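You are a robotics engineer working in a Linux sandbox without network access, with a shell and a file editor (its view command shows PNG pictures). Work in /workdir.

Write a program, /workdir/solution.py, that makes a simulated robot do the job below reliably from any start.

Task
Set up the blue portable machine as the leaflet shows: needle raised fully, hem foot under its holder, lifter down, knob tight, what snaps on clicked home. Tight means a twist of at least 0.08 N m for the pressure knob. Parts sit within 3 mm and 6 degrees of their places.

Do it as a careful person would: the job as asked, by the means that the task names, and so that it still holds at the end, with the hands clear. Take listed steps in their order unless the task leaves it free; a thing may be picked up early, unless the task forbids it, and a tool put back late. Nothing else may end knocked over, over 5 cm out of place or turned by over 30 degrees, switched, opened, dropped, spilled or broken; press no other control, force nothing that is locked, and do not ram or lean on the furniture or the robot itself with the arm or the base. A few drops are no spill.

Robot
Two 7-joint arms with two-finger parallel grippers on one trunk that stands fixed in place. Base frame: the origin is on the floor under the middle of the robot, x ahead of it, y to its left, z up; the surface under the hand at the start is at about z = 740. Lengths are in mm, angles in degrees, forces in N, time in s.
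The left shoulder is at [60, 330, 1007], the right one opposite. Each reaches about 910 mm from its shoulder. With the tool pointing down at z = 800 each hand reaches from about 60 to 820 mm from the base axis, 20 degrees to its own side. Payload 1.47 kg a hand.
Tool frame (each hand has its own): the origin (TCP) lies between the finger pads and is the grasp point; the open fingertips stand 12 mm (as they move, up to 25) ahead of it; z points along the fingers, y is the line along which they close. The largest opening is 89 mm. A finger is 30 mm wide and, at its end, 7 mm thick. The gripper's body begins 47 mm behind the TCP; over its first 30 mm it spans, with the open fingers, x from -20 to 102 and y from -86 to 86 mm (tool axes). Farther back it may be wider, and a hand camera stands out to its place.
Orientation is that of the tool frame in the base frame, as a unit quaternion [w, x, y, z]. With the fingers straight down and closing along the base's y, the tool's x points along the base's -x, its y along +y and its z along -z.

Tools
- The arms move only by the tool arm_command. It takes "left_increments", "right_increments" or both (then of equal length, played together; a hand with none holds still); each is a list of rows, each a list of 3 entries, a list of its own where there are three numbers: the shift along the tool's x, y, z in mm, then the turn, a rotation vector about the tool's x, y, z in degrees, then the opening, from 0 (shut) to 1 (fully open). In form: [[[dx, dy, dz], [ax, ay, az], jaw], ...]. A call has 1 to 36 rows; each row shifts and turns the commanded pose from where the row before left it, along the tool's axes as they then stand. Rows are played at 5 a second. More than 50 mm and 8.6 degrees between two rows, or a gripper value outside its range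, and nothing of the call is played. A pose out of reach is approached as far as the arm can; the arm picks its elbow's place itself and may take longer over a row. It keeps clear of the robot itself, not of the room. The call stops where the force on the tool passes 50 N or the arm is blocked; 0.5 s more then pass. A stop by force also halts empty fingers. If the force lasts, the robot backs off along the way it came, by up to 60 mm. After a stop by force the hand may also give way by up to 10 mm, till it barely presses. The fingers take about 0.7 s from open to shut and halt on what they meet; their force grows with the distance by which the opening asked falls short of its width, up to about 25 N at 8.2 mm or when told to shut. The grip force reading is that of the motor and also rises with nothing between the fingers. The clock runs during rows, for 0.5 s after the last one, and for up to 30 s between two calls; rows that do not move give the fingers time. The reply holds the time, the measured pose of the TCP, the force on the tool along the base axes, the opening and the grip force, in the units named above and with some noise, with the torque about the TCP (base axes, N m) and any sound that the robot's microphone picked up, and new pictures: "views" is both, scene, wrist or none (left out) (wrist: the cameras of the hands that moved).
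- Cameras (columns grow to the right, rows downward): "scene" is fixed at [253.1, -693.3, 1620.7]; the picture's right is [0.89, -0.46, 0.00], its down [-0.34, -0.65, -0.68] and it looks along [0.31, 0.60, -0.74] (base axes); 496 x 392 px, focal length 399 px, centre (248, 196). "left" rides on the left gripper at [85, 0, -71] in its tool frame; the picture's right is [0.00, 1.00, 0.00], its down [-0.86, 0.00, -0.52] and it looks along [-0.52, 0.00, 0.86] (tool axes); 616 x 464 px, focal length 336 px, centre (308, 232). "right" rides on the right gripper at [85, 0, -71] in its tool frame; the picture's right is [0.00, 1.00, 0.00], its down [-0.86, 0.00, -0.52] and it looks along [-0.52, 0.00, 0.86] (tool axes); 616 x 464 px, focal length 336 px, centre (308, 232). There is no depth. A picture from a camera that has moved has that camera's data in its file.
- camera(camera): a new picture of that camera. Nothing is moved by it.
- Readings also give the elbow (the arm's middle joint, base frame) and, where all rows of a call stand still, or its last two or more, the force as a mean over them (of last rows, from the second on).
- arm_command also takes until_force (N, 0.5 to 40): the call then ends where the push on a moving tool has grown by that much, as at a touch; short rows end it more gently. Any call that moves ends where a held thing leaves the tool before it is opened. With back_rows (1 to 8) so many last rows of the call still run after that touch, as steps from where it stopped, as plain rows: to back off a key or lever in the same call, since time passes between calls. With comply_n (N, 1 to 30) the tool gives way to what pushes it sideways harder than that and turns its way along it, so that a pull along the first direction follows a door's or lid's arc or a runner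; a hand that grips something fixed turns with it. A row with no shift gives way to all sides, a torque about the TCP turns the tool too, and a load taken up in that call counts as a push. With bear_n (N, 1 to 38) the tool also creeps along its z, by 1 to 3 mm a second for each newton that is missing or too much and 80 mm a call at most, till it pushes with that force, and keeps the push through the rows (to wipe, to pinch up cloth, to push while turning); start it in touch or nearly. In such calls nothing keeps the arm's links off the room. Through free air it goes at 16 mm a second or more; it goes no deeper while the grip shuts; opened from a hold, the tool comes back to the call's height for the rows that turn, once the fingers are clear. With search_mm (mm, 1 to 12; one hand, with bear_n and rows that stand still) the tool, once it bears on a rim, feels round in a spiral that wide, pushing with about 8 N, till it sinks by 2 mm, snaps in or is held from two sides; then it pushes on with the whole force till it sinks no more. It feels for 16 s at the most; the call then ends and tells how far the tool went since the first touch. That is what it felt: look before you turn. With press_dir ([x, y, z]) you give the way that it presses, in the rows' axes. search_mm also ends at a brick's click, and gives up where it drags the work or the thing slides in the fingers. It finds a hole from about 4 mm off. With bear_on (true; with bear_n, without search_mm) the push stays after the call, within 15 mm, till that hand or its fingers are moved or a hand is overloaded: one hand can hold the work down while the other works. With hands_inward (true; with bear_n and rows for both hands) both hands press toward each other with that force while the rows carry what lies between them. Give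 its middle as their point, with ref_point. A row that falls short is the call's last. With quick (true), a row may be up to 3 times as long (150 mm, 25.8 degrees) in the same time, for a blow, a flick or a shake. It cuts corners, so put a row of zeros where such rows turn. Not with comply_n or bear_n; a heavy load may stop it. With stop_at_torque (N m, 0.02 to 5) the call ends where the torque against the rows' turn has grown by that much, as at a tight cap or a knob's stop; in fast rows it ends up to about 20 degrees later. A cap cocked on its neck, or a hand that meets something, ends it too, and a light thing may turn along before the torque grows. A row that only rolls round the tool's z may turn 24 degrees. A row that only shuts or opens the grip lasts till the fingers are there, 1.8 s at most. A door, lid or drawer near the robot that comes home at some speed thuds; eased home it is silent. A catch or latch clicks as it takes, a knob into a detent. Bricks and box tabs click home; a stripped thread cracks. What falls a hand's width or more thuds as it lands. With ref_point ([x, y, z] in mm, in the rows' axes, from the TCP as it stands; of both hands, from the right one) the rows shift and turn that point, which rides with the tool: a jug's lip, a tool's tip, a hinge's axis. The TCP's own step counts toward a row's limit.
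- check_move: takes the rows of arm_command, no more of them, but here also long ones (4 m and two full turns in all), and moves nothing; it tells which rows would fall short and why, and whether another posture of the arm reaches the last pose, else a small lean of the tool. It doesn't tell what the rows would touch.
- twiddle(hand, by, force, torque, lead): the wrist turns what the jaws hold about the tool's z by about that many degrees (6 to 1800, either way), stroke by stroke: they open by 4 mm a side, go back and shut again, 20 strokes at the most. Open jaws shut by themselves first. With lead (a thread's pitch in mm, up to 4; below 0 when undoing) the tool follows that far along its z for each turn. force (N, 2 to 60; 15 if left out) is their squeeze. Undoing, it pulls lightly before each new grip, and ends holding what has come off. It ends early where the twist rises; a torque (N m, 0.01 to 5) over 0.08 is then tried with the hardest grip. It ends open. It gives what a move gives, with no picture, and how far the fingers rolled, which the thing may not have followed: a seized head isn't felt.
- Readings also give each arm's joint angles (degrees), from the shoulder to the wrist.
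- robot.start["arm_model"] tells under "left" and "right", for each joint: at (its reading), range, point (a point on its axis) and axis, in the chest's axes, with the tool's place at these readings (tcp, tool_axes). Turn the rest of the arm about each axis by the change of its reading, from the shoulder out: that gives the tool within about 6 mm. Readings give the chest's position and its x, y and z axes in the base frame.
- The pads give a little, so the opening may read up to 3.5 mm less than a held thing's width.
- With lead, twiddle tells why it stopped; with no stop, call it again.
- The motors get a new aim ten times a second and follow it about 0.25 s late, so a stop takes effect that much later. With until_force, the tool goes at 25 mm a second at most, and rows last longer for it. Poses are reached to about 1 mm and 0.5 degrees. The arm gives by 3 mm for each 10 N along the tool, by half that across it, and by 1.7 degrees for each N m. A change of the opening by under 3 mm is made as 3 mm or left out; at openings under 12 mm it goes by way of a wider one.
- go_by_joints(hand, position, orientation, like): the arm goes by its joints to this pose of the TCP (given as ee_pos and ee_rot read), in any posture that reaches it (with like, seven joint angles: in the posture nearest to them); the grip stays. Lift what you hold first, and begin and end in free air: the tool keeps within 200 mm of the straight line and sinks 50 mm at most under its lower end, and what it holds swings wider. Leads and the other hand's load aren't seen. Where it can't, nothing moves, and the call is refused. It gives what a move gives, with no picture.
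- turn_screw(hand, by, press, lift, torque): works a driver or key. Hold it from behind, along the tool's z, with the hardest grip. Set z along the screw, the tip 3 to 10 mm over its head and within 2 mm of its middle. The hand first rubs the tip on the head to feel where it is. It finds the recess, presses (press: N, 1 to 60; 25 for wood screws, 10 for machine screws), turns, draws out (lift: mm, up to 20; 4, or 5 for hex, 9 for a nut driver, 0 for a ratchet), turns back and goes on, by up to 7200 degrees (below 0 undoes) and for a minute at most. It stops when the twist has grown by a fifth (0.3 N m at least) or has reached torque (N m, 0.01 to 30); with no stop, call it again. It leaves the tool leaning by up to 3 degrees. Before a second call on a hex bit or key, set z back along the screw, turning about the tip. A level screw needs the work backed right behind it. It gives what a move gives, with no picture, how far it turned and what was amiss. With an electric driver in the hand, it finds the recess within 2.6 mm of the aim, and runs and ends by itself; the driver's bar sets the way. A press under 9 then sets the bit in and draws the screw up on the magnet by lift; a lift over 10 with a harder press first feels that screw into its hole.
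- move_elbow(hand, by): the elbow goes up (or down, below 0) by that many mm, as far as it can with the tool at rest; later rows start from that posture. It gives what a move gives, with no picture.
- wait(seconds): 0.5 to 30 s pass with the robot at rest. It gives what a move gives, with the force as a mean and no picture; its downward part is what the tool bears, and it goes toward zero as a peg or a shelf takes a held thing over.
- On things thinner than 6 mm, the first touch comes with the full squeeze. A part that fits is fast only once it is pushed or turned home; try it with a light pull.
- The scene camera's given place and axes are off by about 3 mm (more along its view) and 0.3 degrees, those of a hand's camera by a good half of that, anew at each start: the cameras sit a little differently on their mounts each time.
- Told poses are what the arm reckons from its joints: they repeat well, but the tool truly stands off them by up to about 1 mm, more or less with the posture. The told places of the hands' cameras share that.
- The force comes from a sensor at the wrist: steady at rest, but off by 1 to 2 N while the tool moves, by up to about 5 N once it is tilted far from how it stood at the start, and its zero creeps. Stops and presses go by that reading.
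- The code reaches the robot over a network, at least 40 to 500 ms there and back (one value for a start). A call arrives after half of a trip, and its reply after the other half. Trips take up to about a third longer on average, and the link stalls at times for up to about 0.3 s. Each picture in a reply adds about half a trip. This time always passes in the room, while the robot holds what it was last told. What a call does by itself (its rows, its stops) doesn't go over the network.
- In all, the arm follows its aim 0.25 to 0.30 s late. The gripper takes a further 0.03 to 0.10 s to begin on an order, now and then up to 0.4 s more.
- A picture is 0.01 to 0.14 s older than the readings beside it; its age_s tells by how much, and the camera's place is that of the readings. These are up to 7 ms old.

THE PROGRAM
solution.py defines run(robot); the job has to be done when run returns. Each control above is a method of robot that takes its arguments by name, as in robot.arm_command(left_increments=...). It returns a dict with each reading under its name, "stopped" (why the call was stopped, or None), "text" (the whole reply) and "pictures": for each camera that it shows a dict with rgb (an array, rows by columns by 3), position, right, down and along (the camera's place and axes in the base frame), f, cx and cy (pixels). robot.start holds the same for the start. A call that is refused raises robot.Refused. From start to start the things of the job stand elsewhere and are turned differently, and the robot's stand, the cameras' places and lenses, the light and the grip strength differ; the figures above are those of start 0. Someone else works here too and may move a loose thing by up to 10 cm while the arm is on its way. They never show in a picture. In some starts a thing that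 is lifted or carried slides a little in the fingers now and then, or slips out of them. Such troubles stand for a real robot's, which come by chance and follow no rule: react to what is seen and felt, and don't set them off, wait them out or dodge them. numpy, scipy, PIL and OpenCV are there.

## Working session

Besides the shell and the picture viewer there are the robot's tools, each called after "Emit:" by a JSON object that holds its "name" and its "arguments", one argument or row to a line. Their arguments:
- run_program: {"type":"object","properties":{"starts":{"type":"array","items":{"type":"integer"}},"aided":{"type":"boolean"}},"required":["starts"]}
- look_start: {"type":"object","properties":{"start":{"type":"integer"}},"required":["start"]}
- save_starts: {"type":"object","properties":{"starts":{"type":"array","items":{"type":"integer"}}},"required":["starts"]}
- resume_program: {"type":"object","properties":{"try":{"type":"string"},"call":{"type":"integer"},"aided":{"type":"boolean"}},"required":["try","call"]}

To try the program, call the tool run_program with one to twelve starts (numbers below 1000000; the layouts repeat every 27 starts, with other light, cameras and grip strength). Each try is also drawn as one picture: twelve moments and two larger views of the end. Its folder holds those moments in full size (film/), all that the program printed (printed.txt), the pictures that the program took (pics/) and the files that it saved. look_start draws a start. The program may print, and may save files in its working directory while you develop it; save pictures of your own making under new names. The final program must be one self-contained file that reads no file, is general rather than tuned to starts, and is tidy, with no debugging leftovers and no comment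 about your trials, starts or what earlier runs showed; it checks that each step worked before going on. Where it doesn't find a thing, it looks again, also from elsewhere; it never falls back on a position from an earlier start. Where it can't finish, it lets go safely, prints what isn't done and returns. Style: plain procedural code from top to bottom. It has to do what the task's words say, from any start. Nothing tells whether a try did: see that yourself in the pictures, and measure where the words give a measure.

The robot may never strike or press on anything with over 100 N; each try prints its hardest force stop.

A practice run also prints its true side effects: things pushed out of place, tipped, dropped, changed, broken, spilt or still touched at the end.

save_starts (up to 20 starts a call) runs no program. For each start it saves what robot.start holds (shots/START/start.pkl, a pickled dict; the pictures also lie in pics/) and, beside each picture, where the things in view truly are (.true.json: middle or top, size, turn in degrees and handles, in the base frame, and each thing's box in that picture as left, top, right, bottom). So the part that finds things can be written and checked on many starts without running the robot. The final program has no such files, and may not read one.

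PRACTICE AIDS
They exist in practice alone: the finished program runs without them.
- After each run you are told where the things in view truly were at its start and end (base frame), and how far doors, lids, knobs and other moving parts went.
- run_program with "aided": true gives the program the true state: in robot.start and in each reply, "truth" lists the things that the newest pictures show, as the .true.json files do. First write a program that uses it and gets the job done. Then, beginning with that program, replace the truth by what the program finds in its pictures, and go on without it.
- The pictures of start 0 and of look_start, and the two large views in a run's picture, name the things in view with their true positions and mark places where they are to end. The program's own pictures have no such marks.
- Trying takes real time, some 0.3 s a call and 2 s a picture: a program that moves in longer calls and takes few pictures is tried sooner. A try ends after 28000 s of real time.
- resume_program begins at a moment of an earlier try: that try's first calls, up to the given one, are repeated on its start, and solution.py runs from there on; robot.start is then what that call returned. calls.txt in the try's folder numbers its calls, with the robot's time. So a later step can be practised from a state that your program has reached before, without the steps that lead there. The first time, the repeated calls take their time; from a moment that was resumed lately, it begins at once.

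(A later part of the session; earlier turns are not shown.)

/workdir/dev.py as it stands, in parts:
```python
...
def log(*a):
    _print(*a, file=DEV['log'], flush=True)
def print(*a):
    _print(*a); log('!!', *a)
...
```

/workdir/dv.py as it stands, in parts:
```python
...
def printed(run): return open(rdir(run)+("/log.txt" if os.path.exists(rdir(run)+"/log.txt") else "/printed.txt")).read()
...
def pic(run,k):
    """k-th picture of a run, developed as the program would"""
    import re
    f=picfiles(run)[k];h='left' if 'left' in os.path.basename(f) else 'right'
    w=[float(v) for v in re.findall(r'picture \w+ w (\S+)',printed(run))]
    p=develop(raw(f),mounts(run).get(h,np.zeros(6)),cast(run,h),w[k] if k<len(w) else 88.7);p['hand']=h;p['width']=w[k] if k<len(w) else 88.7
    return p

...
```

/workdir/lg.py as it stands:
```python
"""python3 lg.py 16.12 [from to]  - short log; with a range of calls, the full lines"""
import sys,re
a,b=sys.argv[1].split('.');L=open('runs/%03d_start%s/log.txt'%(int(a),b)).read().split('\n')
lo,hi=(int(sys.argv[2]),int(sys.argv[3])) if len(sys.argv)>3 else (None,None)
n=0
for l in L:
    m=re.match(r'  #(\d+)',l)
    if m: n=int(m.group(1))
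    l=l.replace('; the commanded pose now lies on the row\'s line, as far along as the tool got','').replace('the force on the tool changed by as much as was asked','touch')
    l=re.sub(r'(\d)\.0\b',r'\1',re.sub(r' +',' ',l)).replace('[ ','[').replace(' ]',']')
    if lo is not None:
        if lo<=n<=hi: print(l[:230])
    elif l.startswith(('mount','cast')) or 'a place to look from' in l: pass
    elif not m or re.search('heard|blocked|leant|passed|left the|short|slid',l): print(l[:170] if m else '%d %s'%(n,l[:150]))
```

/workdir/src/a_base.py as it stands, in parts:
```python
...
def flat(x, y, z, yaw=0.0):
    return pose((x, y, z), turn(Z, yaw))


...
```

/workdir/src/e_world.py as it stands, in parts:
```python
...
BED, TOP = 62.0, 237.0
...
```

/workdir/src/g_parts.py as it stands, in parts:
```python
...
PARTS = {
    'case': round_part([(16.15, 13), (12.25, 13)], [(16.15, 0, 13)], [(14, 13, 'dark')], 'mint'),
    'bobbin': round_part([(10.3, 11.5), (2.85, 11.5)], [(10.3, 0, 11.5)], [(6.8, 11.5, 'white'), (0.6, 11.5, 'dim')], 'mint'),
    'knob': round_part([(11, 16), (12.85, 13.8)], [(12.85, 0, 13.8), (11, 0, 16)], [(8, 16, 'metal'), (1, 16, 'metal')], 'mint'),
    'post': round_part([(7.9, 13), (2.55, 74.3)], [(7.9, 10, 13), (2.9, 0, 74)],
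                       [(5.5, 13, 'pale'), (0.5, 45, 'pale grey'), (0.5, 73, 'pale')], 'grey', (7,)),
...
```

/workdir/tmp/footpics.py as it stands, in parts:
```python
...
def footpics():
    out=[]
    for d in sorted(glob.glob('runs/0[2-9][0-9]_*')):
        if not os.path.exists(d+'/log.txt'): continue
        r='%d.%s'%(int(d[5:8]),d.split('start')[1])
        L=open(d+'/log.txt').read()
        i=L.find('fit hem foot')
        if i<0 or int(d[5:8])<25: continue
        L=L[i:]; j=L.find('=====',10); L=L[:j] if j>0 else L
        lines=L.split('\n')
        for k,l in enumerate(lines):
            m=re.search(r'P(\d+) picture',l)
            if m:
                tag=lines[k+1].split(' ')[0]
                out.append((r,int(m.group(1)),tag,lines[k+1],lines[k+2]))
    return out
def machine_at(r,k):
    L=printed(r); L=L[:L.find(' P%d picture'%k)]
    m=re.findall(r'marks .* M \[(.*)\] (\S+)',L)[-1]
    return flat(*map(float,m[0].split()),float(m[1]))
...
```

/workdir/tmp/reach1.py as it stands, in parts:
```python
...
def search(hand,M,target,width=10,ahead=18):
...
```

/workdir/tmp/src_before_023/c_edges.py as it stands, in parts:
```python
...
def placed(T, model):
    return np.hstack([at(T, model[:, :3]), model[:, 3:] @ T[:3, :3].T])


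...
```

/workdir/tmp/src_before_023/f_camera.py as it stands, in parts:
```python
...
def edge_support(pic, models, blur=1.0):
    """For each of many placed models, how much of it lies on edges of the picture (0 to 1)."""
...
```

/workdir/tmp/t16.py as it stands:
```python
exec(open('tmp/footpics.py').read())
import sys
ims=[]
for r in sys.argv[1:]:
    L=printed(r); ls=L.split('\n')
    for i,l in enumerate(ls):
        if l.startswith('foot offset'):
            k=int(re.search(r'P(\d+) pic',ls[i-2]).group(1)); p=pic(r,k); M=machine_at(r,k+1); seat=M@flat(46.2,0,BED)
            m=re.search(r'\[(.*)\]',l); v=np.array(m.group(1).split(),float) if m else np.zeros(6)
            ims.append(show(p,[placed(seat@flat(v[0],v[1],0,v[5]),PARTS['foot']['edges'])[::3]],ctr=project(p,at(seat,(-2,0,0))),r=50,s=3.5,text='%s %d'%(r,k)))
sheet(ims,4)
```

```bash
cd /workdir; cat src/h_find.py src/i_look.py
```

```text
# ---------------------------------------------------------------- finding things

SURE = 0.55


def likeness(tones, colours):
    """How well tones (red and blue over green, and brightness, as logarithms) match any of the named colours, 0 to 1."""
    ranges = [np.reshape(COLOURS[colour], (2, 3)) for colour in colours.split()]
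    return np.max([np.exp(-np.sum(((tones - middle) / spread) ** 4, -1)) for middle, spread in ranges], 0)


def coloured(pic, points, colour, unseen=0.0):
    """The share of those points in view that have the colour; it tends to unseen where few of them are in view."""
    seen = shows(pic, points)
    missing = max(0, 0.3 * len(seen) - seen.sum())
    return (np.sum(likeness(sample(pic['tone'], project(pic, points)), colour) * seen) + unseen * missing) / (seen.sum() + missing)


def colour_match(pic, shape, T, deck):
    """How well the colours on a part at T, and on the table around it as far as that shows, are what they should be."""
    patches = [(at(T, p[:, :3]), colour) for p, colour in shape['patches'] if not (deck and 'wood' in colour)]
    return np.prod([min(1.0, 0.1 + 1.4 * coloured(pic, p, colour, 0.5 * ('wood' in colour))) for p, colour in patches])


def in_sight(points, eye, shape):
    """Which points the round bodies of a part do not hide from the eye; all in the part's frame."""
    sight, seen = eye - points, np.ones(len(points), bool)
    for r, low, high in shape['drums']:
        for z in np.linspace(low, high, 4 + int(high - low) // 3):
            s = (z - points[:, 2]) / sight[:, 2]
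            seen &= (s < 1e-3) | (np.linalg.norm(points[:, :2] + s[:, None] * sight[:, :2], axis=1) > r + 0.2)
    return seen


def edges_seen(shape, T, pic):
    """The edges of a thing at pose T that the thing itself does not hide from the camera."""
    model, eye = shape['edges'], at(inv(T), pic['T'][:3, 3])
    p = model[:, :3]
    seen = in_sight(p, eye, shape)
    if not p[:, 2].all():
        wall = np.sum(np.cross(model[:, 3:], Z) * (eye - p), 1) > 0
        seen = np.where(p[:, 2] == 0, wall, ~wall | (p[:, 2] != shape['level']))
    return model[seen]


def fit_part(pics, shape, T, spread, reaches=(4, 2.5, 1.5)):
    """The pose near T that fits the pictures, and how well; spread is in the part's axes, mm and degrees."""
    models = [edges_seen(shape, T, pic) for pic in pics]
    x, share = fit_edges(pics, lambda x: [placed(T @ nudge(x), m) for m in models], spread, reaches)
    return T @ nudge(x), share


def spots(pic, edges, z, yaws, centre, half):
    """The level poses (at height z, within half of centre) at which most of these edges lie on the picture's."""
    cell = max(0.5, np.linalg.norm(vec(*centre[:2], z) - pic['T'][:3, 3]) / pic['f'], np.abs(edges[:, :2]).max() / 45)
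    n = int(np.linalg.norm(edges[:, :2], axis=1).max() / cell) + 3
    k = np.arange(-int(half / cell) - n, int(half / cell) + n + 1) * cell
    grid = np.stack(np.broadcast_arrays(centre[0] + k[:, None], centre[1] + k[None, :], z), -1)
    image = np.log(cv2.GaussianBlur(sample(pic['soft'], project(pic, grid)), (0, 0), 0.8) + 20)
    gx, gy = np.gradient(image, axis=(0, 1))
    weight = cv2.erode(shows(pic, grid).astype(np.uint8), np.ones((3, 3), np.uint8)) / (np.sum(gx ** 2 + gy ** 2, -1) + 0.004)
    field = [(f * weight).astype(np.float32) for f in (np.sum(gy ** 2 - gx ** 2, -1), -2 * np.sum(gx * gy, -1))]
    best, turned = np.full(weight.shape, -1.0), np.zeros(weight.shape)
    for yaw in yaws:
        e = placed(flat(0, 0, 0, yaw), edges)
        kernels = np.zeros((2, 2 * n + 1, 2 * n + 1), np.float32)
        i, j = (np.round(e[:, :2] / cell).astype(int) + n).T
        for kernel, value in zip(kernels, (e[:, 3] ** 2 - e[:, 4] ** 2, 2 * e[:, 3] * e[:, 4])):
            np.add.at(kernel, (i, j), value / len(e))
        score = sum(cv2.filter2D(f, -1, kernel, borderType=cv2.BORDER_CONSTANT) for f, kernel in zip(field, kernels))
        turned[score > best] = yaw
        best = np.maximum(best, score)
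    i, j = np.nonzero((best >= cv2.dilate(best, np.ones((7, 7), np.uint8))) & (best > 0.12))
    return [flat(*grid[i[m], j[m]], turned[i[m], j[m]]) for m in np.argsort(-best[i, j])[:80]]


def flips(kind):
    return (0, 180) if kind in ('cover', 'extension') else (0,)


def on_deck(T, deck):
    x, y, _ = at(inv(S['machine']), T[:3, 3])
    return DECKS[deck][0] < x < DECKS[deck][1] and DECKS[deck][2] < y < DECKS[deck][3]


def candidates(pic, kind, centre, half, deck):
    """Where a part of this kind may stand in the picture, as pairs of score and pose."""
    shape, out = PARTS[kind], []
    main = shape['edges'][np.abs(shape['edges'][:, 2] - shape['level']) < 1.9]
    lean = 8 if kind == 'cover' else 0.1
    places = spots(pic, main, TABLE + (deck or shape['stands'][0]) + shape['level'], shape['yaws'], centre, half)
    places = [P @ flat(0, 0, -shape['level'], yaw) for P in places if on_deck(P, deck) for yaw in flips(kind)]
    for T in [T for T in places if colour_match(pic, shape, T, deck) > 0.2][:8]:
        T, share = fit_part([pic], shape, T, (3, 3, 1 if deck else 5, lean, lean, 0.01 if kind in ROUND else 5), (5, 3, 2, 1.5))
        support = edge_support(pic, placed(T, edges_seen(shape, T, pic)))
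        out.append((np.sqrt(support * share) * colour_match(pic, shape, T, deck) * (0.8 if kind == 'knob' else 1), T))
    return out


def radius(kind):
    return PARTS[kind]['size'][:2].max()


def apart(A, B):
    return np.linalg.norm(A[:2, 3] - B[:2, 3])


def thread(pic, kind, T):
    """How red and how yellow the side of a bobbin or reel is, where it faces the camera."""
    r, _, height = PARTS[kind]['size']
    toward = np.degrees(np.arctan2(*(pic['T'][:2, 3] - T[:2, 3])[::-1]))
    points = np.vstack([arc(T[:3, 3] + k * height * Z, r - 1.2, 9, toward - 45, toward + 45)[:, :3] for k in (0.15, 0.3, 0.45)])
    return {colour: coloured(pic, points, colour) for colour in ('red', 'yellow')}


def masked(pic, T, boxes):
    """The picture with these boxes, given in the frame T, masked."""
    pic = dict(pic, hidden=pic['hidden'].copy())
    for box in boxes:
        corners = at(T, corners_of(*box))
        edges = np.linspace(corners[:, None], corners[None], 30).reshape(-1, 3)
        front = edges[at(inv(pic['T']), edges)[:, 2] > 15]
        if len(front):
            veil(pic, front)
    return pic


def in_the_open(pic, deck=0):
    """The picture with the leaflet masked, and all of the machine that stands higher than the deck."""
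    for kind, T in S['fitted']:
        pic = masked(pic, S['machine'] @ T, [box for box in PARTS[kind]['boxes'] if T[2, 3] + box[5] > deck + 1])
    return masked(masked(pic, S['machine'], [box for box in BODY if box[5] > deck]), S['machine'] @ LEAFLET[0], LEAFLET[1:])


def notice(pic, kinds, centre, half, deck=0):
    """Bring the list of loose things up to date with these kinds around the centre, on the table also the round ones; gives those seen."""
    pic, kinds, found, kept = in_the_open(pic, deck), sorted({*kinds, *([] if deck else ROUND)}), [], []
    seen = [(score, kind, T) for kind in kinds for score, T in candidates(pic, kind, centre, half, deck)]
    for score, kind, T in sorted(seen, key=lambda c: -c[0]):
        if score > 0.42 and all(apart(T, t['T']) > 0.7 * max(radius(kind), radius(t['kind'])) for t in found):
            found.append(dict(kind=kind, T=T, deck=deck, score=score, checked=False, **thread(pic, kind, T)))
    for old in S['things']:
        same = [t for t in found if t['kind'] == old['kind'] and apart(t['T'], old['T']) < 12]
        for t in same:
            t.update(red=max(t['red'], old['red']), yellow=max(t['yellow'], old['yellow']), checked=old['checked'])
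        near = np.linalg.norm(old['T'][:3, 3] - pic['T'][:3, 3]) < (260 if old['score'] > SURE else 480)
        near = near and old['deck'] == deck and np.abs(old['T'][:2, 3] - centre[:2]).max() < half
        gone = near and old['kind'] in kinds and shows(pic, at(old['T'], PARTS[old['kind']]['edges'][:, :3])).mean() > 0.8
        if not same and not gone:
            kept.append(old)
    S['things'] = found + kept
    for t in [] if deck else found:
        spot = vec(*t['T'][:2, 3], TABLE)
        if coloured(pic, spot + ring(radius(t['kind']) + 8, 0)[:, :3], 'wood') < 0.3 and all(np.linalg.norm(spot - p) > 30 for p in S['trays']):
            S['trays'].append(spot)
    return found


def seen_at(pic, shape, T, z):
    """The level pose at height z that looks like T in the picture."""
    top = on_level(pic, project(pic, at(T, shape['level'] * Z)), z + shape['level'])
    return flat(*top[:2], z, yaw_of(T))


def locate(pics, kind, T, deck):
    """The exact pose of a loose part near T, from pictures taken close by, and how well it fits."""
    shape, pics, floor = PARTS[kind], [in_the_open(pic, deck) for pic in pics], TABLE + deck
    twist = 0.01 if kind in ROUND else 4
    if kind == 'cover':
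        level = [seen_at(pics[0], shape, T, floor + z) for z in (0, 6, 12)]
        guesses = level + [level[1] @ nudge(vec(0, 0, 2, a, b, 0)) for a, b in ((12, 0), (-12, 0), (0, 16), (0, -16))]
        fits = [fit_part(pics, shape, G @ flat(0, 0, 0, yaw), (4, 4, 6, 10, 10, 4), (8, 5, 3, 1.5)) for G in guesses for yaw in (0, 180)]
        T, share = max(fits, key=lambda fit: fit[1])
        if T[2, 2] < np.cos(np.radians(3)) or T[2, 3] > floor + 3:
            return T, share
    T, share = fit_part(pics, shape, flat(*T[:3, 3], yaw_of(T)), (3, 3, 5, 0.01, 0.01, twist), (7, 4, 2.5, 1.5))
    around = arc(vec(*T[:2, 3], TABLE), radius(kind) + 8, 40)[:, :3]
    stands = [0] if deck or max(coloured(pic, around, 'wood') for pic in pics) > 0.7 else shape['stands']
    fits = [fit_part(pics, shape, seen_at(pics[0], shape, T, floor + z), (3, 3, 0.01, 0.01, 0.01, twist)) for z in stands]
    Q, best = fits[np.argmax([fit[1] - (0.1 if len(pics) > 1 else 0.4) * k for k, fit in enumerate(fits)])]
    return (T, share) if len(pics) > 1 and share > best + 0.1 and abs(T[2, 3] - Q[2, 3]) > 4 else (Q, best)


def machine_in(pic):
    """The middle of the largest blue patch, and the machine's pose if its top shows whole; None for what is not seen."""
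    mask = cv2.morphologyEx((likeness(pic['tone'], 'blue') > 0.4).astype(np.uint8), cv2.MORPH_OPEN, np.ones((5, 5), np.uint8))
    count, labels, stats, _ = cv2.connectedComponentsWithStats(mask)
    large = [k for k in range(1, count) if stats[k, 4] > 1500]
    if not large:
        return None, None
    points = on_level(pic, np.argwhere(np.isin(labels, large))[::7, ::-1], TABLE + TOP)[:, :2]
    (x, y), (a, b), yaw = cv2.minAreaRect(points.astype(np.float32))
    if not 255 < max(a, b) < 330:
        return vec(x, y), None
    M = flat(x, y, TABLE, (yaw + 90 * (a > b) + 90) % 180 - 90) @ flat(min(a, b) / 2 - 92.3, 108, 0)
    edges = np.vstack([TOP_LINES, STUD_EDGES, WINDER_EDGES, *SOCKET_EDGES.values()])
    guesses = [M @ flat(dx, dy, 0, dyaw) for dx in range(-9, 10, 3) for dy in range(-15, 16, 3) for dyaw in (-2, 0, 2)]
    M = guesses[np.argmax(edge_support(pic, np.array([placed(G, edges) for G in guesses]), 2.0))]
    x, share = fit_edges([pic], lambda x: [placed(M @ flat(*x), edges)], (4, 4, 0.01, 2), (6, 4, 2.5, 1.5))
    return points.mean(0), M @ flat(*x) if share > 0.45 else None


# ---------------------------------------------------------------- looking around

AROUND = [(-40, 270, 340), (0, -390, 340), (-190, -20, 340), (200, 0, 470), (200, -260, 470),
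          (-210, 270, 340), (-210, -320, 340), (60, 400, 340), (130, -480, 340), (-120, -560, 340)]
ON_MACHINE = [(10, 10, 210, BED), (10, -140, 230, BED), (55, -50, 230, TOP), (55, -170, 230, TOP), (30, 75, 230, 12)]


def bearing(hand, point):
    return np.degrees(np.arctan2(*(point - SHOULDER[hand])[1::-1]))


def ahead(T):
    """The level direction in which a leaning tool points."""
    return unit((T[:3, 0] + T[:3, 2]) * (1, 1, 0))


def view_pose(target, distance, R):
    """The tool's pose, with these axes, at which its camera looks at the target from that distance."""
    camera = pose(R=R) @ MOUNT
    return pose(target - camera[:3, 2] * distance - camera[:3, 3], R)


def look_at(target, distance, leans=(31, 40), hands=HANDS):
    options = [dict(hand=hand, way=[view_pose(target, distance + more, aim(heading, lean))], width=WIDEST,
                    cost=0.5 * abs(heading) + more + 3 * abs(lean - leans[0]) + 0.1 * np.linalg.norm(target - SHOULDER[hand]))
               for hand in hands for lean in leans for heading in range(-75, 76, 15) for more in (0, 70)]
    hand = begin_at(options, 'a place to look from')['hand']
    if not S[hand]['held'] and S[hand]['jaw'] < WIDEST:
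        jaws(hand, WIDEST)
    return look(hand)


def calibrate(hand):
    for shift in (0 * X, -50 * X, 60 * Z, 80 * X):
        go(hand, shifted(here(hand), shift))
        pic = look(hand)
        mount = mount_error(pic)
        if mount is not None:
            S[hand].update(mount=mount, cast=colour_cast(pic))
            return
    raise Trouble('the %s camera does not show its own fingers clearly' % hand)


def begin(robot):
    S.update(robot=robot, clicks=0, setbacks=0, machine=None, room=None, things=[], trays=[], fitted=[], placed=[], lost=None, sore=[])
    for hand in HANDS:
        S[hand] = dict(jaw=WIDEST, held=None, way=None, mount=np.zeros(6), cast=np.zeros(3))
    note(robot.start)
    for hand in HANDS:
        S[hand]['rest'] = S[hand]['joints']
    for hand in HANDS:
        rest = pose((440, 0.95 * SHOULDER[hand][1], 1130), aim(0, 31))
        S[hand]['rest'] = best_posture(hand, [rest], obstacles())[0]
        park(hand)
        calibrate(hand)
        park(hand)


def find_machine():
    """Look down on the table till the machine's top shows whole; gives that picture."""
    for y in (30, 250, -250):
        target = vec(590, y, TABLE)
        for distance in (500, 540, 470):
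            pic = look_at(target, distance)
            middle, M = machine_in(pic)
            if M is not None:
                S.update(machine=M, room=M if S['room'] is None else S['room'])
                return pic
            if middle is None:
                break
            target = vec(middle[0] - 30, middle[1], TABLE)
    raise Trouble('the blue machine is not to be seen')


def survey(x, y, distance, deck=0, kinds=PARTS):
    """Look for loose things around a point of the machine's frame."""
    target = at(S['machine'], (x, y, deck))
    leans = (52, 60) if deck == BED else (40, 31, 48) if x > 150 else (31, 40)
    try:
        notice(look_at(target, distance, leans), kinds if deck else PARTS, target, 230, deck)
    except Trouble as trouble:
        print('A view is left out:', trouble)


def thread_of(thing):
    return max(('red', 'yellow'), key=thing.get) if max(thing['red'], thing['yellow']) > 0.15 else None


def seek(step):
    """The known things that may be the step's part; till there is one, looks around, first where a part was last lost."""
    views = [(*view, 0) for view in AROUND] + ON_MACHINE
    if S['lost'] is not None:
        views = sorted(views + [(*S['lost'][:2], 300, 0)], key=lambda view: np.linalg.norm(S['lost'][:2] - view[:2]))
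    views += [(x + 40, y + 50, distance - 60, 0) for x, y, distance in AROUND]
    while True:
        things = [thing for thing in S['things'] if thing['kind'] == step['kind']]
        fitting = [thing for thing in things if thread_of(thing) == step.get('thread', thread_of(thing))]
        unsure = [thing for thing in things if not (thread_of(thing) or thing['checked'])]
        if any(thing['score'] > SURE or len(views) <= len(AROUND) for thing in fitting):
            return fitting
        if unsure:
            unsure[0]['checked'], spot = True, unsure[0]['T'][:3, 3]
            notice(look_at(spot, 200, (62, 0)), [step['kind']], spot, 130, unsure[0]['deck'])
        elif views:
            survey(*views.pop(0), [step['kind']])
        else:
            raise Trouble('the %s is not to be seen' % step['name'])


def find_marks(pic, centre, least=0.4):
    """Correct the machine's pose by what the picture shows of it around a point of its frame."""
    M = flat(*S['machine'][:2, 3], TABLE, yaw_of(S['machine']))
    eye, marks = at(inv(M), pic['T'][:3, 3]), MARKS
    for kind, T in S['fitted']:
        if kind == 'cover':
            marks = marks[np.any(np.abs(marks[:, :2]) > (25, 37), 1) | (marks[:, 2] > TOP - 1)]
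        marks = marks[in_sight(at(inv(T), marks[:, :3]), at(inv(T), eye), PARTS[kind])]
        marks = np.vstack([marks, placed(T, edges_seen(PARTS[kind], M @ T, pic))])
    marks = marks[np.all(np.abs(marks[:, :3] - centre) < (75, 75, 90), 1)]
    if centre[2] < TOP - 20:
        pic = masked(pic, M, BODY[:1])
        marks = marks[(marks[:, 2] > 25) | (centre[1] > 45)]

    def model(x):
        return placed(M @ pose(centre) @ flat(*x) @ pose(-centre), marks)

    grid = [vec(x, y, 0, 0) for x in np.arange(-6, 6.1, 0.75) for y in np.arange(-6, 6.1, 0.75)]
    support = edge_support(pic, np.array([model(x) for x in grid])) - 0.006 * np.linalg.norm(grid, axis=1)
    x, share = fit_edges([pic], lambda x: [model(x)], (3, 3, 0.6, 0.4), (3, 2, 1.5), grid[np.argmax(support)])
    if share < least:
        raise Moved('the machine does not show where it stood')
    S['machine'] = M @ pose(centre) @ flat(*x) @ pose(-centre)
    return x, share
```

```bash
cd /workdir; python3 tmp/t16.py 37.1 37.2 37.10 37.4 37.6 37.18 36.8 36.18 36.17; python3 -c "
import cv2; print(cv2.imread('tmp/o.png').shape)"
```

```text
(1050, 1400, 3)
```

View /workdir/tmp/o.png

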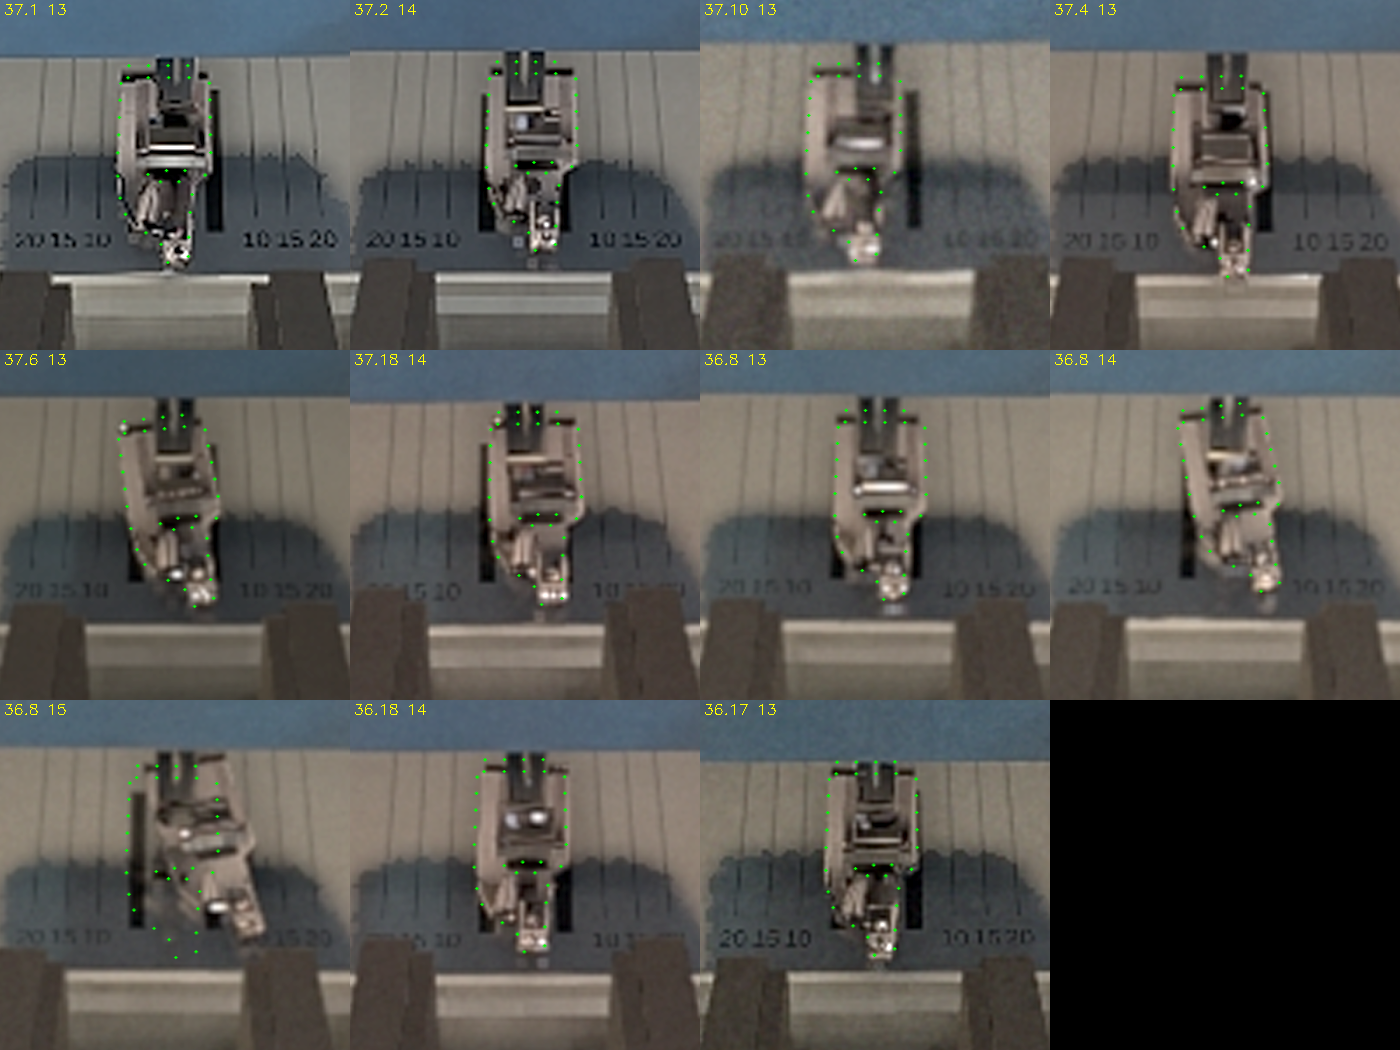

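```bash
cd /workdir; ls runs/037_start1/ runs/037_start1/film runs/037_start1/pics | head -70; python3 lg.py 37.1 | tail -60 | cut -c1-200; cat src/c_edges.py | sed -n 1,104p
```

```text
runs/037_start1/:
calls.txt
dbg_004_marks.jpg
dbg_009_loc.jpg
dbg_010_loc.jpg
dbg_011_held.jpg
dbg_011_marks.jpg
dbg_012_held.jpg
dbg_012_marks.jpg
dbg_013_marks.jpg
film
film.png
log.txt
pics
printed.txt
solution.py
state_0015.pkl
state_0043.pkl
state_0087.pkl

runs/037_start1/film:
00_0s.png
01_11s.png
02_33s.png
03_46s.png
04_59s.png
05_72s.png
06_90s.png
07_102s.png
08_114s.png
09_126s.png
10_140s.png
11_154s.png

runs/037_start1/pics:
000_left.json
000_left.png
000_right.json
000_right.png
000_scene.json
000_scene.png
005_left.json
005_left.png
010_right.json
010_right.png
013_right.json
013_right.png
018_left.json
018_left.png
026_right.json
026_right.png
029_right.json
029_right.png
036_right.json
036_right.png
044_right.json
044_right.png
051_right.json
051_right.png
061_left.json
061_left.png
065_left.json
065_left.png
086_left.json
086_left.png
090_left.json
090_left.png
108_left.json
108_left.png
126_left.json
8  OTHER POSTURE [6, -43, -2, 138, -4, 54, 6] [46, 8, -3, 89, -23, 61, 50] [40, 9, 3, 88, -24, 62, 51]
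11 machine [593.66, 86.29, 740, -0.06]
11 notice 7.4s extension(406,30,739|-1 0.99) bobbin(536,320,744|0 0.98 ) bobbin(480,341,745|0 0.98 ) case(570,383,741|0 0.79) felt(579,-271,749|0 0.72) f
15 notice 4.9s bobbin(535,318,743|0 1.00 ) bobbin(479,339,743|0 0.98 ) case(569,379,748|0 0.91) cover(624,437,743|-6 0.84) foot(499,407,756|-19 0.79) kno
15 ===== raise_needle call 15 t 26 cpu 13
18 begin_at the wheel 0.8s ('right', 'cost 45', 'head -63 lean 30', [-18, 42, 52, 65, -30, 90, 118])
21 marks [-0.7 -1.1 0.3 0.] 0.66 M [592.8 85.2 740.3] -0.02
24 mark -9.77492363486959
30 mark 28.788584296615333
36 mark 67.55275331393129
42 mark 89.23953686868953
43 ===== fit hem foot call 43 t 70 cpu 14
48 begin_at the hem foot 0.6s ('left', 'cost 301', 'head -19 lean 66', [-39, 35, -3, 153, -59, -72, -6])
50 notice 2.0s bobbin(535,318,743|0 1.00 red) case(570,380,743|0 0.93) foot(499,407,754|-20 0.92) knob(578,283,743|0 0.68)
50 locate foot [499.5 407.8 756. 0. 0. -20.5] 0.91 
53 locate foot [499.7 407.8 756. 0. 0. -20.5] 0.89 
62  refused [-25, 9, 18, 146, -86, -28, 65] [-22, -6, 34, 145, -99, -4, 102] it found no way there; nothing moved
63  refused [-48, -14, 60, 154, -56, -12, 64] [-17, -20, 46, 143, -112, 20, 139] it found no way there; nothing moved
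67 begin_at the place of the hem foot 0.4s ('left', 'cost 104', 'head 0 lean 67', [-9, 24, 46, 136, -134, 57, 146])
69 held moved [0.2 -0. -0.3 0. 0.1 0.] 0.80
69 marks [-0. -2.4 0.9 -0.2] 1.00 M [592.8 83. 740.9] -0.22
72 held moved [0.3 -0. -0.5 0. 0.1 0.] 0.61
72 marks [-0.1 0.2 1. -0.] 0.98 M [592.7 83.2 741.] -0.23
85 begin_at the place of the hem foot 0.1s ('left', 'cost 78', 'head 0 lean 67', [-9, 23, 45, 136, -134, 56, 146])
87 marks [-0.1 -0.1 1. 0.] 0.92 M [592.6 83. 741.] -0.19
87 foot offset [-1. 1. 0. 0. 0. 0.]
87 !! asked (0, 2, 0) seen [-1. 1. 0. 0. 0. 0.]
87 ===== lower_lifter call 87 t 127 cpu 19
89 begin_at the lifter 0.5s ('left', 'cost 106', 'head 0 lean 88', [20, 19, 35, 140, -126, 82, 154])
 #96 t141 l [580.6 18.8 878.2] F [-0.4 0.4 -0.7] tz -0.02 w 0 until_force=15 heard: click
102 lifter 50.705882352941174
104 

# ---------------------------------------------------------------- edge models in pictures

def project(pic, points):
    c = (np.asarray(points, float) - pic['T'][:3, 3]) @ pic['T'][:3, :3]
    return c[..., :2] / np.maximum(c[..., 2:], 1) * pic['f'] + pic['centre']


def on_level(pic, uv, z):
    """Where the rays through these pixels meet the level z."""
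    uv = (np.asarray(uv, float) - pic['centre']) / pic['f']
    d = np.concatenate([uv, np.ones(uv.shape[:-1] + (1,))], -1) @ pic['T'][:3, :3].T
    return pic['T'][:3, 3] + d * ((z - pic['T'][2, 3]) / np.minimum(d[..., 2:], -1e-3))


def sample(image, uv, how=cv2.INTER_LINEAR):
    uv = np.asarray(uv, np.float32)
    n = uv.size // 2
    grid = np.resize(uv.reshape(-1, 2), (-(-n // 512) * 512, 2)).reshape(-1, 512, 2)
    out = cv2.remap(image, grid, None, how, borderMode=cv2.BORDER_REPLICATE)
    return out.reshape((-1,) + image.shape[2:])[:n].reshape(uv.shape[:-1] + image.shape[2:])


def shows(pic, points):
    """Which points lie in the picture and are not masked."""
    uv = project(pic, points)
    inside = np.all((uv > 3) & (uv < np.array(pic['rgb'].shape[1::-1]) - 4), -1)
    return inside & (sample(pic['hidden'], uv, cv2.INTER_NEAREST) == 0)


def arc(centre, r, n=36, start=0, end=360, u=X, v=Y):
    """Edge points on a circle; each row holds a point and the edge's direction there."""
    a = np.radians(start + (np.arange(n) + 0.5) * (end - start) / n)[:, None]
    return np.hstack([centre + r * (np.cos(a) * u + np.sin(a) * v), np.cos(a) * v - np.sin(a) * u])


def line(a, b, n=10):
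    a, b = np.array(a, float), np.array(b, float)
    return np.hstack([a + (b - a) * (np.arange(n)[:, None] + 1) / (n + 1), np.tile(unit(b - a), (n, 1))])


def outline(corners, gap=3.0):
    ends = zip(corners, list(corners[1:]) + [corners[0]])
    return np.vstack([line(a, b, max(1, int(np.linalg.norm(np.subtract(a, b)) / gap))) for a, b in ends])


def rectangle(x0, x1, y0, y1, z, gap=3.0):
    return outline([(x0, y0, z), (x1, y0, z), (x1, y1, z), (x0, y1, z)], gap)


def placed(T, model):
    return np.hstack([at(T, model[:, :3]), model[:, 3:] @ T[:3, :3].T])


def across(pic, model):
    """Pixels of a model's points, and the picture's directions along and across the edge."""
    uv = project(pic, model[..., :3])
    along = project(pic, model[..., :3] + 0.1 * model[..., 3:]) - uv
    along /= np.linalg.norm(along, axis=-1, keepdims=True) + 1e-9
    return uv, along, along[..., ::-1] * (-1, 1)


def nearest_edges(pic, model, reach):
    """For each model point the best edge within reach (pixels): its place, normal and strength."""
    uv, along, normal = across(pic, model)
    s = np.arange(-reach - 1, reach + 1.01, 0.25)
    grid = uv[:, None] + normal[:, None] * s[:, None]
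    profile = sum(sample(pic['soft'], grid + k * along[:, None], cv2.INTER_CUBIC) for k in (-1, 0, 1)) / 3
    step = np.linalg.norm(profile[:, 4:] - profile[:, :-4], axis=2)
    s = s[2:-2]
    peak = (step[:, 1:-1] >= step[:, :-2]) & (step[:, 1:-1] >= step[:, 2:])
    score = peak * np.sqrt(step[:, 1:-1]) * np.exp(-0.5 * (s[1:-1] / reach) ** 2)
    rows, i = np.arange(len(uv)), score.argmax(1) + 1
    a, b, c = step[rows, i - 1], step[rows, i], step[rows, i + 1]
    offset = s[i] + np.clip(0.125 * (a - c) / np.minimum(a - 2 * b + c, -1e-6), -0.25, 0.25)
    shade = np.linalg.norm(profile[rows, i + 2], axis=1)
    return uv + normal * offset[:, None], normal, (score.max(1) > 0) * b / np.sqrt(shade + 30)


def fit_edges(pics, models, spread, reaches=(4, 2.5, 1.5), start=None):
    """Fit parameters, each expected within its spread of zero, so that models(x) lie on the pictures' edges.

    Gives the parameters and the share of the visible model points that found their edge."""
    spread = np.array(spread, float)
    x = np.zeros(len(spread)) if start is None else np.array(start, float)
    for reach in reaches:
        found, visible = [], 0
        for pic, model in zip(pics, models(x)):
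            uv, normal, strength = nearest_edges(pic, model, reach)
            seen = shows(pic, model[:, :3])
            found.append((uv, normal, seen & (strength > 0.35)))
            visible += seen.sum()

        def misses(x):
            return np.concatenate([np.sum((project(pic, model[ok, :3]) - uv[ok]) * normal[ok], 1)
                                   for pic, model, (uv, normal, ok) in zip(pics, models(x), found)])

        for _ in range(3):
            miss = misses(x)
            J = np.array([(misses(x + d * 0.01) - miss) / 0.01 for d in np.eye(len(x))]).T
            weight = 1 / (1 + (miss / max(0.4, reach / 4)) ** 2)
            x = x - np.linalg.solve(J.T * weight @ J + np.diag(spread ** -2.0), J.T @ (weight * miss) + x / spread ** 2)
    return x, np.sum(np.abs(misses(x)) < 0.8) / max(visible, 12)
```

View /workdir/runs/037_start1/pics/126_left.png

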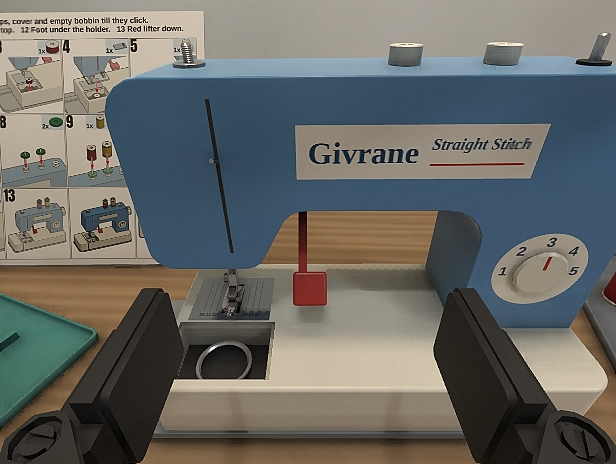

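```bash
cd /workdir; python3 lg.py 37.1 70 88 | cut -c1-170; cat src/f_camera.py | sed -n 1,71p
```

```text
 #70 t108 l [591.2 83.6 832.3] F [-0.4 0.4 -0.8] tz -0.01 w 14.5 
 #71 t109 l [591.1 83.7 832.4] F [-0.3 0.4 -0.7] tz -0.02 w 14.5 
 #72 P12 picture left w 14.5
held moved [0.3 -0. -0.5 0. 0.1 0.] 0.61
marks [-0.1 0.2 1. -0.] 0.98 M [592.7 83.2 741.] -0.23
 #73 t111 l [607.8 86.9 825.7] F [-0.4 0.4 -0.6] tz -0.01 w 14.5 
 #74 t114 l [620. 85.6 825.7] F [-0.2 0.5 -0.7] tz -0.01 w 14.5 until_force=3 
 #75 t115 l [620.1 85.4 826.9] F [-0.3 0.4 -0.7] tz -0.00 w 14.5 
 #76 t116 l [619.8 85.5 825.5] F [-0.3 0.4 -0.6] tz -0.01 w 14.5 
 #77 t117 l [620. 85.2 826.7] F [-0.2 0.5 -0.7] tz -0.01 w 14.5 
 #78 t118 l [620.2 86.4 826.7] F [-0.3 0.2 -0.7] tz -0.01 w 14.5 
 #79 t119 l [620.2 86.3 825.5] F [0. 0.5 -0.8] tz -0.01 w 14.5 
 #80 t120 l [620.2 85.6 826.9] F [-0.2 0.5 -0.6] tz -0.01 w 14.5 
 #81 t121 l [620. 85.5 825.6] F [-0.2 0.5 -0.7] tz -0.00 w 14.5 
 #82 t122 l [619.8 85.9 826.7] F [-0.2 0.4 -1.] tz -0.00 w 14.5 
 #83 t123 l [619.8 85.9 826.7] F [-0.3 0.3 -0.9] tz -0.00 w 17.7 
 #84 t125 l [591.8 83.9 831.8] F [-0.2 0.6 -0.6] tz -0.01 w 17.7 
 #85 t126 l [563.4 86.5 848.6] F [-0.1 0.5 -0.5] tz -0.00 w 17.7 
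begin_at the place of the hem foot 0.1s ('left', 'cost 78', 'head 0 lean 67', [-9, 23, 45, 136, -134, 56, 146])
 #86 t127 l [562.9 86. 848.3] F [-0.2 0.6 -0.7] tz 0.00 w 17.7 
 #87 P13 picture left w 17.7
marks [-0.1 -0.1 1. 0.] 0.92 M [592.6 83. 741.] -0.19
foot offset [-1. 1. 0. 0. 0. 0.]
!! asked (0, 2, 0) seen [-1. 1. 0. 0. 0. 0.]
===== lower_lifter call 87 t 127 cpu 19
 #88 t130 l [482. 125.7 888.4] F [-0.1 0.4 -0.8] tz 0.00 w 17.7 travel 

# ---------------------------------------------------------------- the hand cameras

MOUNT = pose((85, 0, -70.8), np.array([[0, 1, 0], [-0.856, 0, -0.517], [-0.517, 0, 0.856]]).T)
OPEN_FINGERS = np.vstack([line(np.multiply(a, (1, s, 1)), np.multiply(b, (1, s, 1)), n) for s in (1, -1) for a, b, n in (
    ((-11.2, 44.35, 10.95), (11.2, 44.35, 10.95), 14), ((-14.15, 44.35, 7), (-14.15, 44.35, -22), 20),
    ((14.72, 52.28, 8.8), (14.72, 52.28, -1.2), 8), ((14.12, 46.85, 12.16), (14.12, 51.78, 12.16), 8),
    ((14.72, 53.2, -8), (14.72, 53.2, -23), 10))])


def veil(pic, corners):
    """Mark the outline of these points as hiding what lies behind."""
    hull = cv2.convexHull(np.clip(project(pic, corners), -9999, 9999).round().astype(np.int32))
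    cv2.fillConvexPoly(pic['hidden'], hull, 1)
    cv2.polylines(pic['hidden'], [hull], True, 1, 5)


def corners_of(x0, x1, y0, y1, z0, z1):
    return np.array([(x, y, z) for x in (x0, x1) for y in (y0, y1) for z in (z0, z1)], float)


def colour_cast(pic):
    """How far the camera's tones are off, judged by the wooden table."""
    tones = pic['tone'][::4, ::4].reshape(-1, 3)
    wood = (np.abs(tones[:, 0] - 0.3) < 0.22) & (np.abs(tones[:, 1] + 0.45) < 0.25)
    return np.median(tones[wood], 0) - vec(0.27, -0.37, 0) if wood.mean() > 0.05 else np.zeros(3)


def develop(raw, mount, cast, width):
    """A picture with its camera's true pose, the tool's pose, its tones and a mask of the fingers."""
    axes = Rotation.from_matrix(np.array([raw['right'], raw['down'], raw['along']]).T).as_matrix()
    told = pose(raw['position'], axes)
    rgb = np.ascontiguousarray(raw['rgb'][..., :3], np.uint8)
    pic = dict(rgb=rgb, soft=cv2.GaussianBlur(rgb.astype(np.float32), (0, 0), 0.7), f=raw['f'],
               centre=vec(raw['cx'], raw['cy']) - 0.5, T=told @ nudge(mount), tool=told @ inv(MOUNT),
               hidden=np.zeros(rgb.shape[:2], np.uint8))
    r, g, b = np.moveaxis(pic['soft'] + 4, -1, 0)
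    pic['tone'] = (np.log(np.dstack([r / g, b / g, (r + g + b) / 335])) - cast).astype(np.float32)
    w, tip = width / 2, tip_depth(width)
    for side in (1, -1):
        for y0, y1, z0, z1 in ((w, w + 8, tip - 40, tip), (w + 2, w + 11, tip - 40, tip - 14), (w - 2, w + 60, tip - 62, tip - 38)):
            veil(pic, at(pic['tool'], corners_of(-15.5, 15.5, side * y0, side * y1, z0, z1)))
    return pic


def look(hand):
    play(hand, [np.zeros(6)])
    return develop(S['robot'].camera(camera=hand)['pictures'][hand], S[hand]['mount'], S[hand]['cast'], S[hand]['width'])


def edge_support(pic, models, blur=1.0):
    """For each of many placed models, how much of it lies on edges of the picture (0 to 1)."""
    image = np.log(cv2.GaussianBlur(pic['soft'], (0, 0), blur) + 20)
    uv, along, normal = across(pic, models)
    cross = np.linalg.norm(sample(image, uv + blur * normal) - sample(image, uv - blur * normal), axis=-1)
    length = np.linalg.norm(sample(image, uv + blur * along) - sample(image, uv - blur * along), axis=-1)
    return np.mean(np.tanh(np.maximum(cross - length, 0) / 0.2) * shows(pic, models[..., :3]), -1)


def mount_error(pic):
    """How the camera truly sits on the hand, from the outline of the open fingers; None if they are not clear."""
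    pic = dict(pic, T=MOUNT, hidden=0 * pic['hidden'])

    def fingers(x):
        return placed(MOUNT @ inv(MOUNT @ nudge(x)), OPEN_FINGERS)

    grid = [vec(a, b, c, 0, 0, 0) for a in range(-4, 5) for b in range(-4, 5) for c in range(-6, 7, 2)]
    first = grid[np.argmax(edge_support(pic, np.array([fingers(x) for x in grid]), 1.5))]
    x, share = fit_edges([pic], lambda x: [fingers(x)], [2, 2, 3, 0.17, 0.17, 0.17], start=first)
    return x if share > 0.85 else None
```

```bash
cd /workdir; cat > tmp/t17.py <<'E'
import glob,re,os
for d in sorted(glob.glob('runs/0[2-9][0-9]_*')):
    if not os.path.exists(d+'/log.txt'): continue
    L=open(d+'/log.txt').read()
    i=L.find('===== lower_lifter')
    if i<0: continue
    m=re.findall(r'foot offset \[(.*)\]',L[:i])
    if not m: continue
    v=[float(x) for x in m[-1].split()]
    print(d[5:], 'x %.1f y %.1f yaw %.0f'%(v[0],v[1],v[5]), 'n',len(m), 'click' if 'click' in L[i:] else 'NO CLICK', re.findall(r'\nlifter (\d+)',L[i:]), 'again' if 'Trying' in L[i:] else '')
E
python3 tmp/t17.py
```

```text
031_start12 x -1.5 y -1.0 yaw 0 n 2 click ['50'] 
032_start0 x -1.0 y -1.0 yaw 0 n 1 click ['50'] 
032_start14 x -2.0 y 0.0 yaw 0 n 2 click ['50'] 
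032_start16 x -0.5 y 1.0 yaw 0 n 1 click ['50'] 
032_start8 x 0.0 y 2.5 yaw 2 n 3 NO CLICK [] again
033_start1 x -1.0 y 0.0 yaw 0 n 1 click ['65'] 
033_start10 x 0.0 y 0.0 yaw 0 n 1 click ['50'] 
033_start13 x -1.5 y -0.5 yaw 2 n 1 click ['52'] 
033_start15 x -2.0 y 0.5 yaw 0 n 1 click ['53'] 
033_start17 x -0.5 y 0.0 yaw 0 n 1 click ['50'] 
033_start2 x -2.0 y 0.0 yaw 0 n 1 click ['50'] 
033_start3 x -1.0 y 0.0 yaw 0 n 1 click ['50'] 
033_start8 x -2.0 y 0.5 yaw 0 n 1 click ['51'] 
034_start11 x 0.0 y 0.0 yaw 0 n 1 click ['52'] 
034_start17 x -0.5 y 0.5 yaw 0 n 1 click ['51'] 
034_start19 x -1.5 y -1.0 yaw 0 n 1 click ['52'] 
034_start27 x 0.0 y 0.0 yaw 0 n 1 click ['50'] 
034_start33 x -1.5 y 0.5 yaw 0 n 1 click ['51'] 
034_start34 x -1.0 y 0.5 yaw 0 n 1 click ['50'] 
034_start9 x -1.5 y 0.5 yaw 0 n 1 click ['52'] 
036_start17 x 0.0 y 0.0 yaw 0 n 1 click ['50'] 
036_start18 x 1.0 y 0.0 yaw 0 n 1 click ['50'] 
036_start31 x 1.0 y 0.5 yaw 0 n 2 click ['50'] 
036_start33 x 0.0 y -0.5 yaw 0 n 1 click ['50'] 
036_start8 x -0.5 y -0.5 yaw 0 n 3 NO CLICK [] again
037_start1 x -1.0 y 1.0 yaw 0 n 1 click ['50'] 
037_start10 x -0.5 y 2.5 yaw 0 n 1 NO CLICK [] 
037_start18 x 0.5 y -2.5 yaw 0 n 1 NO CLICK [] 
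037_start2 x 1.0 y -2.0 yaw 0 n 1 NO CLICK [] 
037_start4 x -3.0 y 0.0 yaw 2 n 1 NO CLICK [] 
037_start6 x 0.0 y -1.0 yaw 8 n 1 click ['52'] 
```

```bash
cd /workdir; cat > tmp/t18.py <<'E'
exec(open('tmp/footpics.py').read())
import sys,pickle
data=[]
for d in sorted(glob.glob('runs/03[1-9]_*')):
    if not os.path.exists(d+'/log.txt'): continue
    r='%d.%s'%(int(d[5:8]),d.split('start')[1])
    ls=printed(r).split('\n')
    for i,l in enumerate(ls):
        if l.startswith('foot offset'):
            k=int(re.search(r'P(\d+) pic',ls[i-2]).group(1)); p=pic(r,k); M=machine_at(r,k+1); seat=M@flat(46.2,0,BED)
            data.append((r,k,p,M))
            shifts = np.array([(x, y, 0) for x in np.arange(-14, 10.1, 0.5) for y in np.arange(-9, 9.1, 0.5)])
            moves = np.c_[shifts @ seat[:3, :3].T, 0 * shifts][:, None]
            sup=np.array([edge_support(p, placed(seat @ flat(0, 0, 0, yaw), PARTS['foot']['edges']) + moves, 0.7) for yaw in range(-24,25,2)])
            yaws=np.arange(-24,25,2)
            sc=sup-np.minimum((np.abs(shifts) @ (0.015, 0.005, 0))[None] + 0.012 * np.abs(yaws)[:,None], 0.17)
            a,b=np.unravel_index(sup.argmax(),sup.shape); c,e=np.unravel_index(sc.argmax(),sc.shape)
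            print(r,k,'free',shifts[b,:2],yaws[a],'%.2f'%sup[a,b],'| prior',shifts[e,:2],yaws[c],'%.2f'%sup[c,e])
pickle.dump(data,open('tmp/footseat.pkl','wb'))
E
python3 tmp/t18.py
```

```text
Traceback (most recent call last):
  File "/workdir/tmp/t18.py", line 10, in <module>
    k=int(re.search(r'P(\d+) pic',ls[i-2]).group(1)); p=pic(r,k); M=machine_at(r,k+1); seat=M@flat(46.2,0,BED)
          ^^^^^^^^^^^^^^^^^^^^^^^^^^^^^^^^^^^^^^
AttributeError: 'NoneType' object has no attribute 'group'
```

```bash
cd /workdir; sed -i "s/k=int(re.search(r'P(\\\\d+) pic',ls\[i-2\]).group(1))/k=int(re.findall(r'P(\\\\d+) pic','\\\\n'.join(ls[:i]))[-1])/" tmp/t18.py; python3 tmp/t18.py
```

```text
Traceback (most recent call last):
  File "/workdir/tmp/t18.py", line 10, in <module>
    k=int(re.findall(r'P(\d+) pic','\n'.join(ls[:i]))[-1]); p=pic(r,k); M=machine_at(r,k+1); seat=M@flat(46.2,0,BED)
                                                                          ~~~~~~~~~~^^^^^^^
  File "<string>", line 21, in machine_at
IndexError: list index out of range
```

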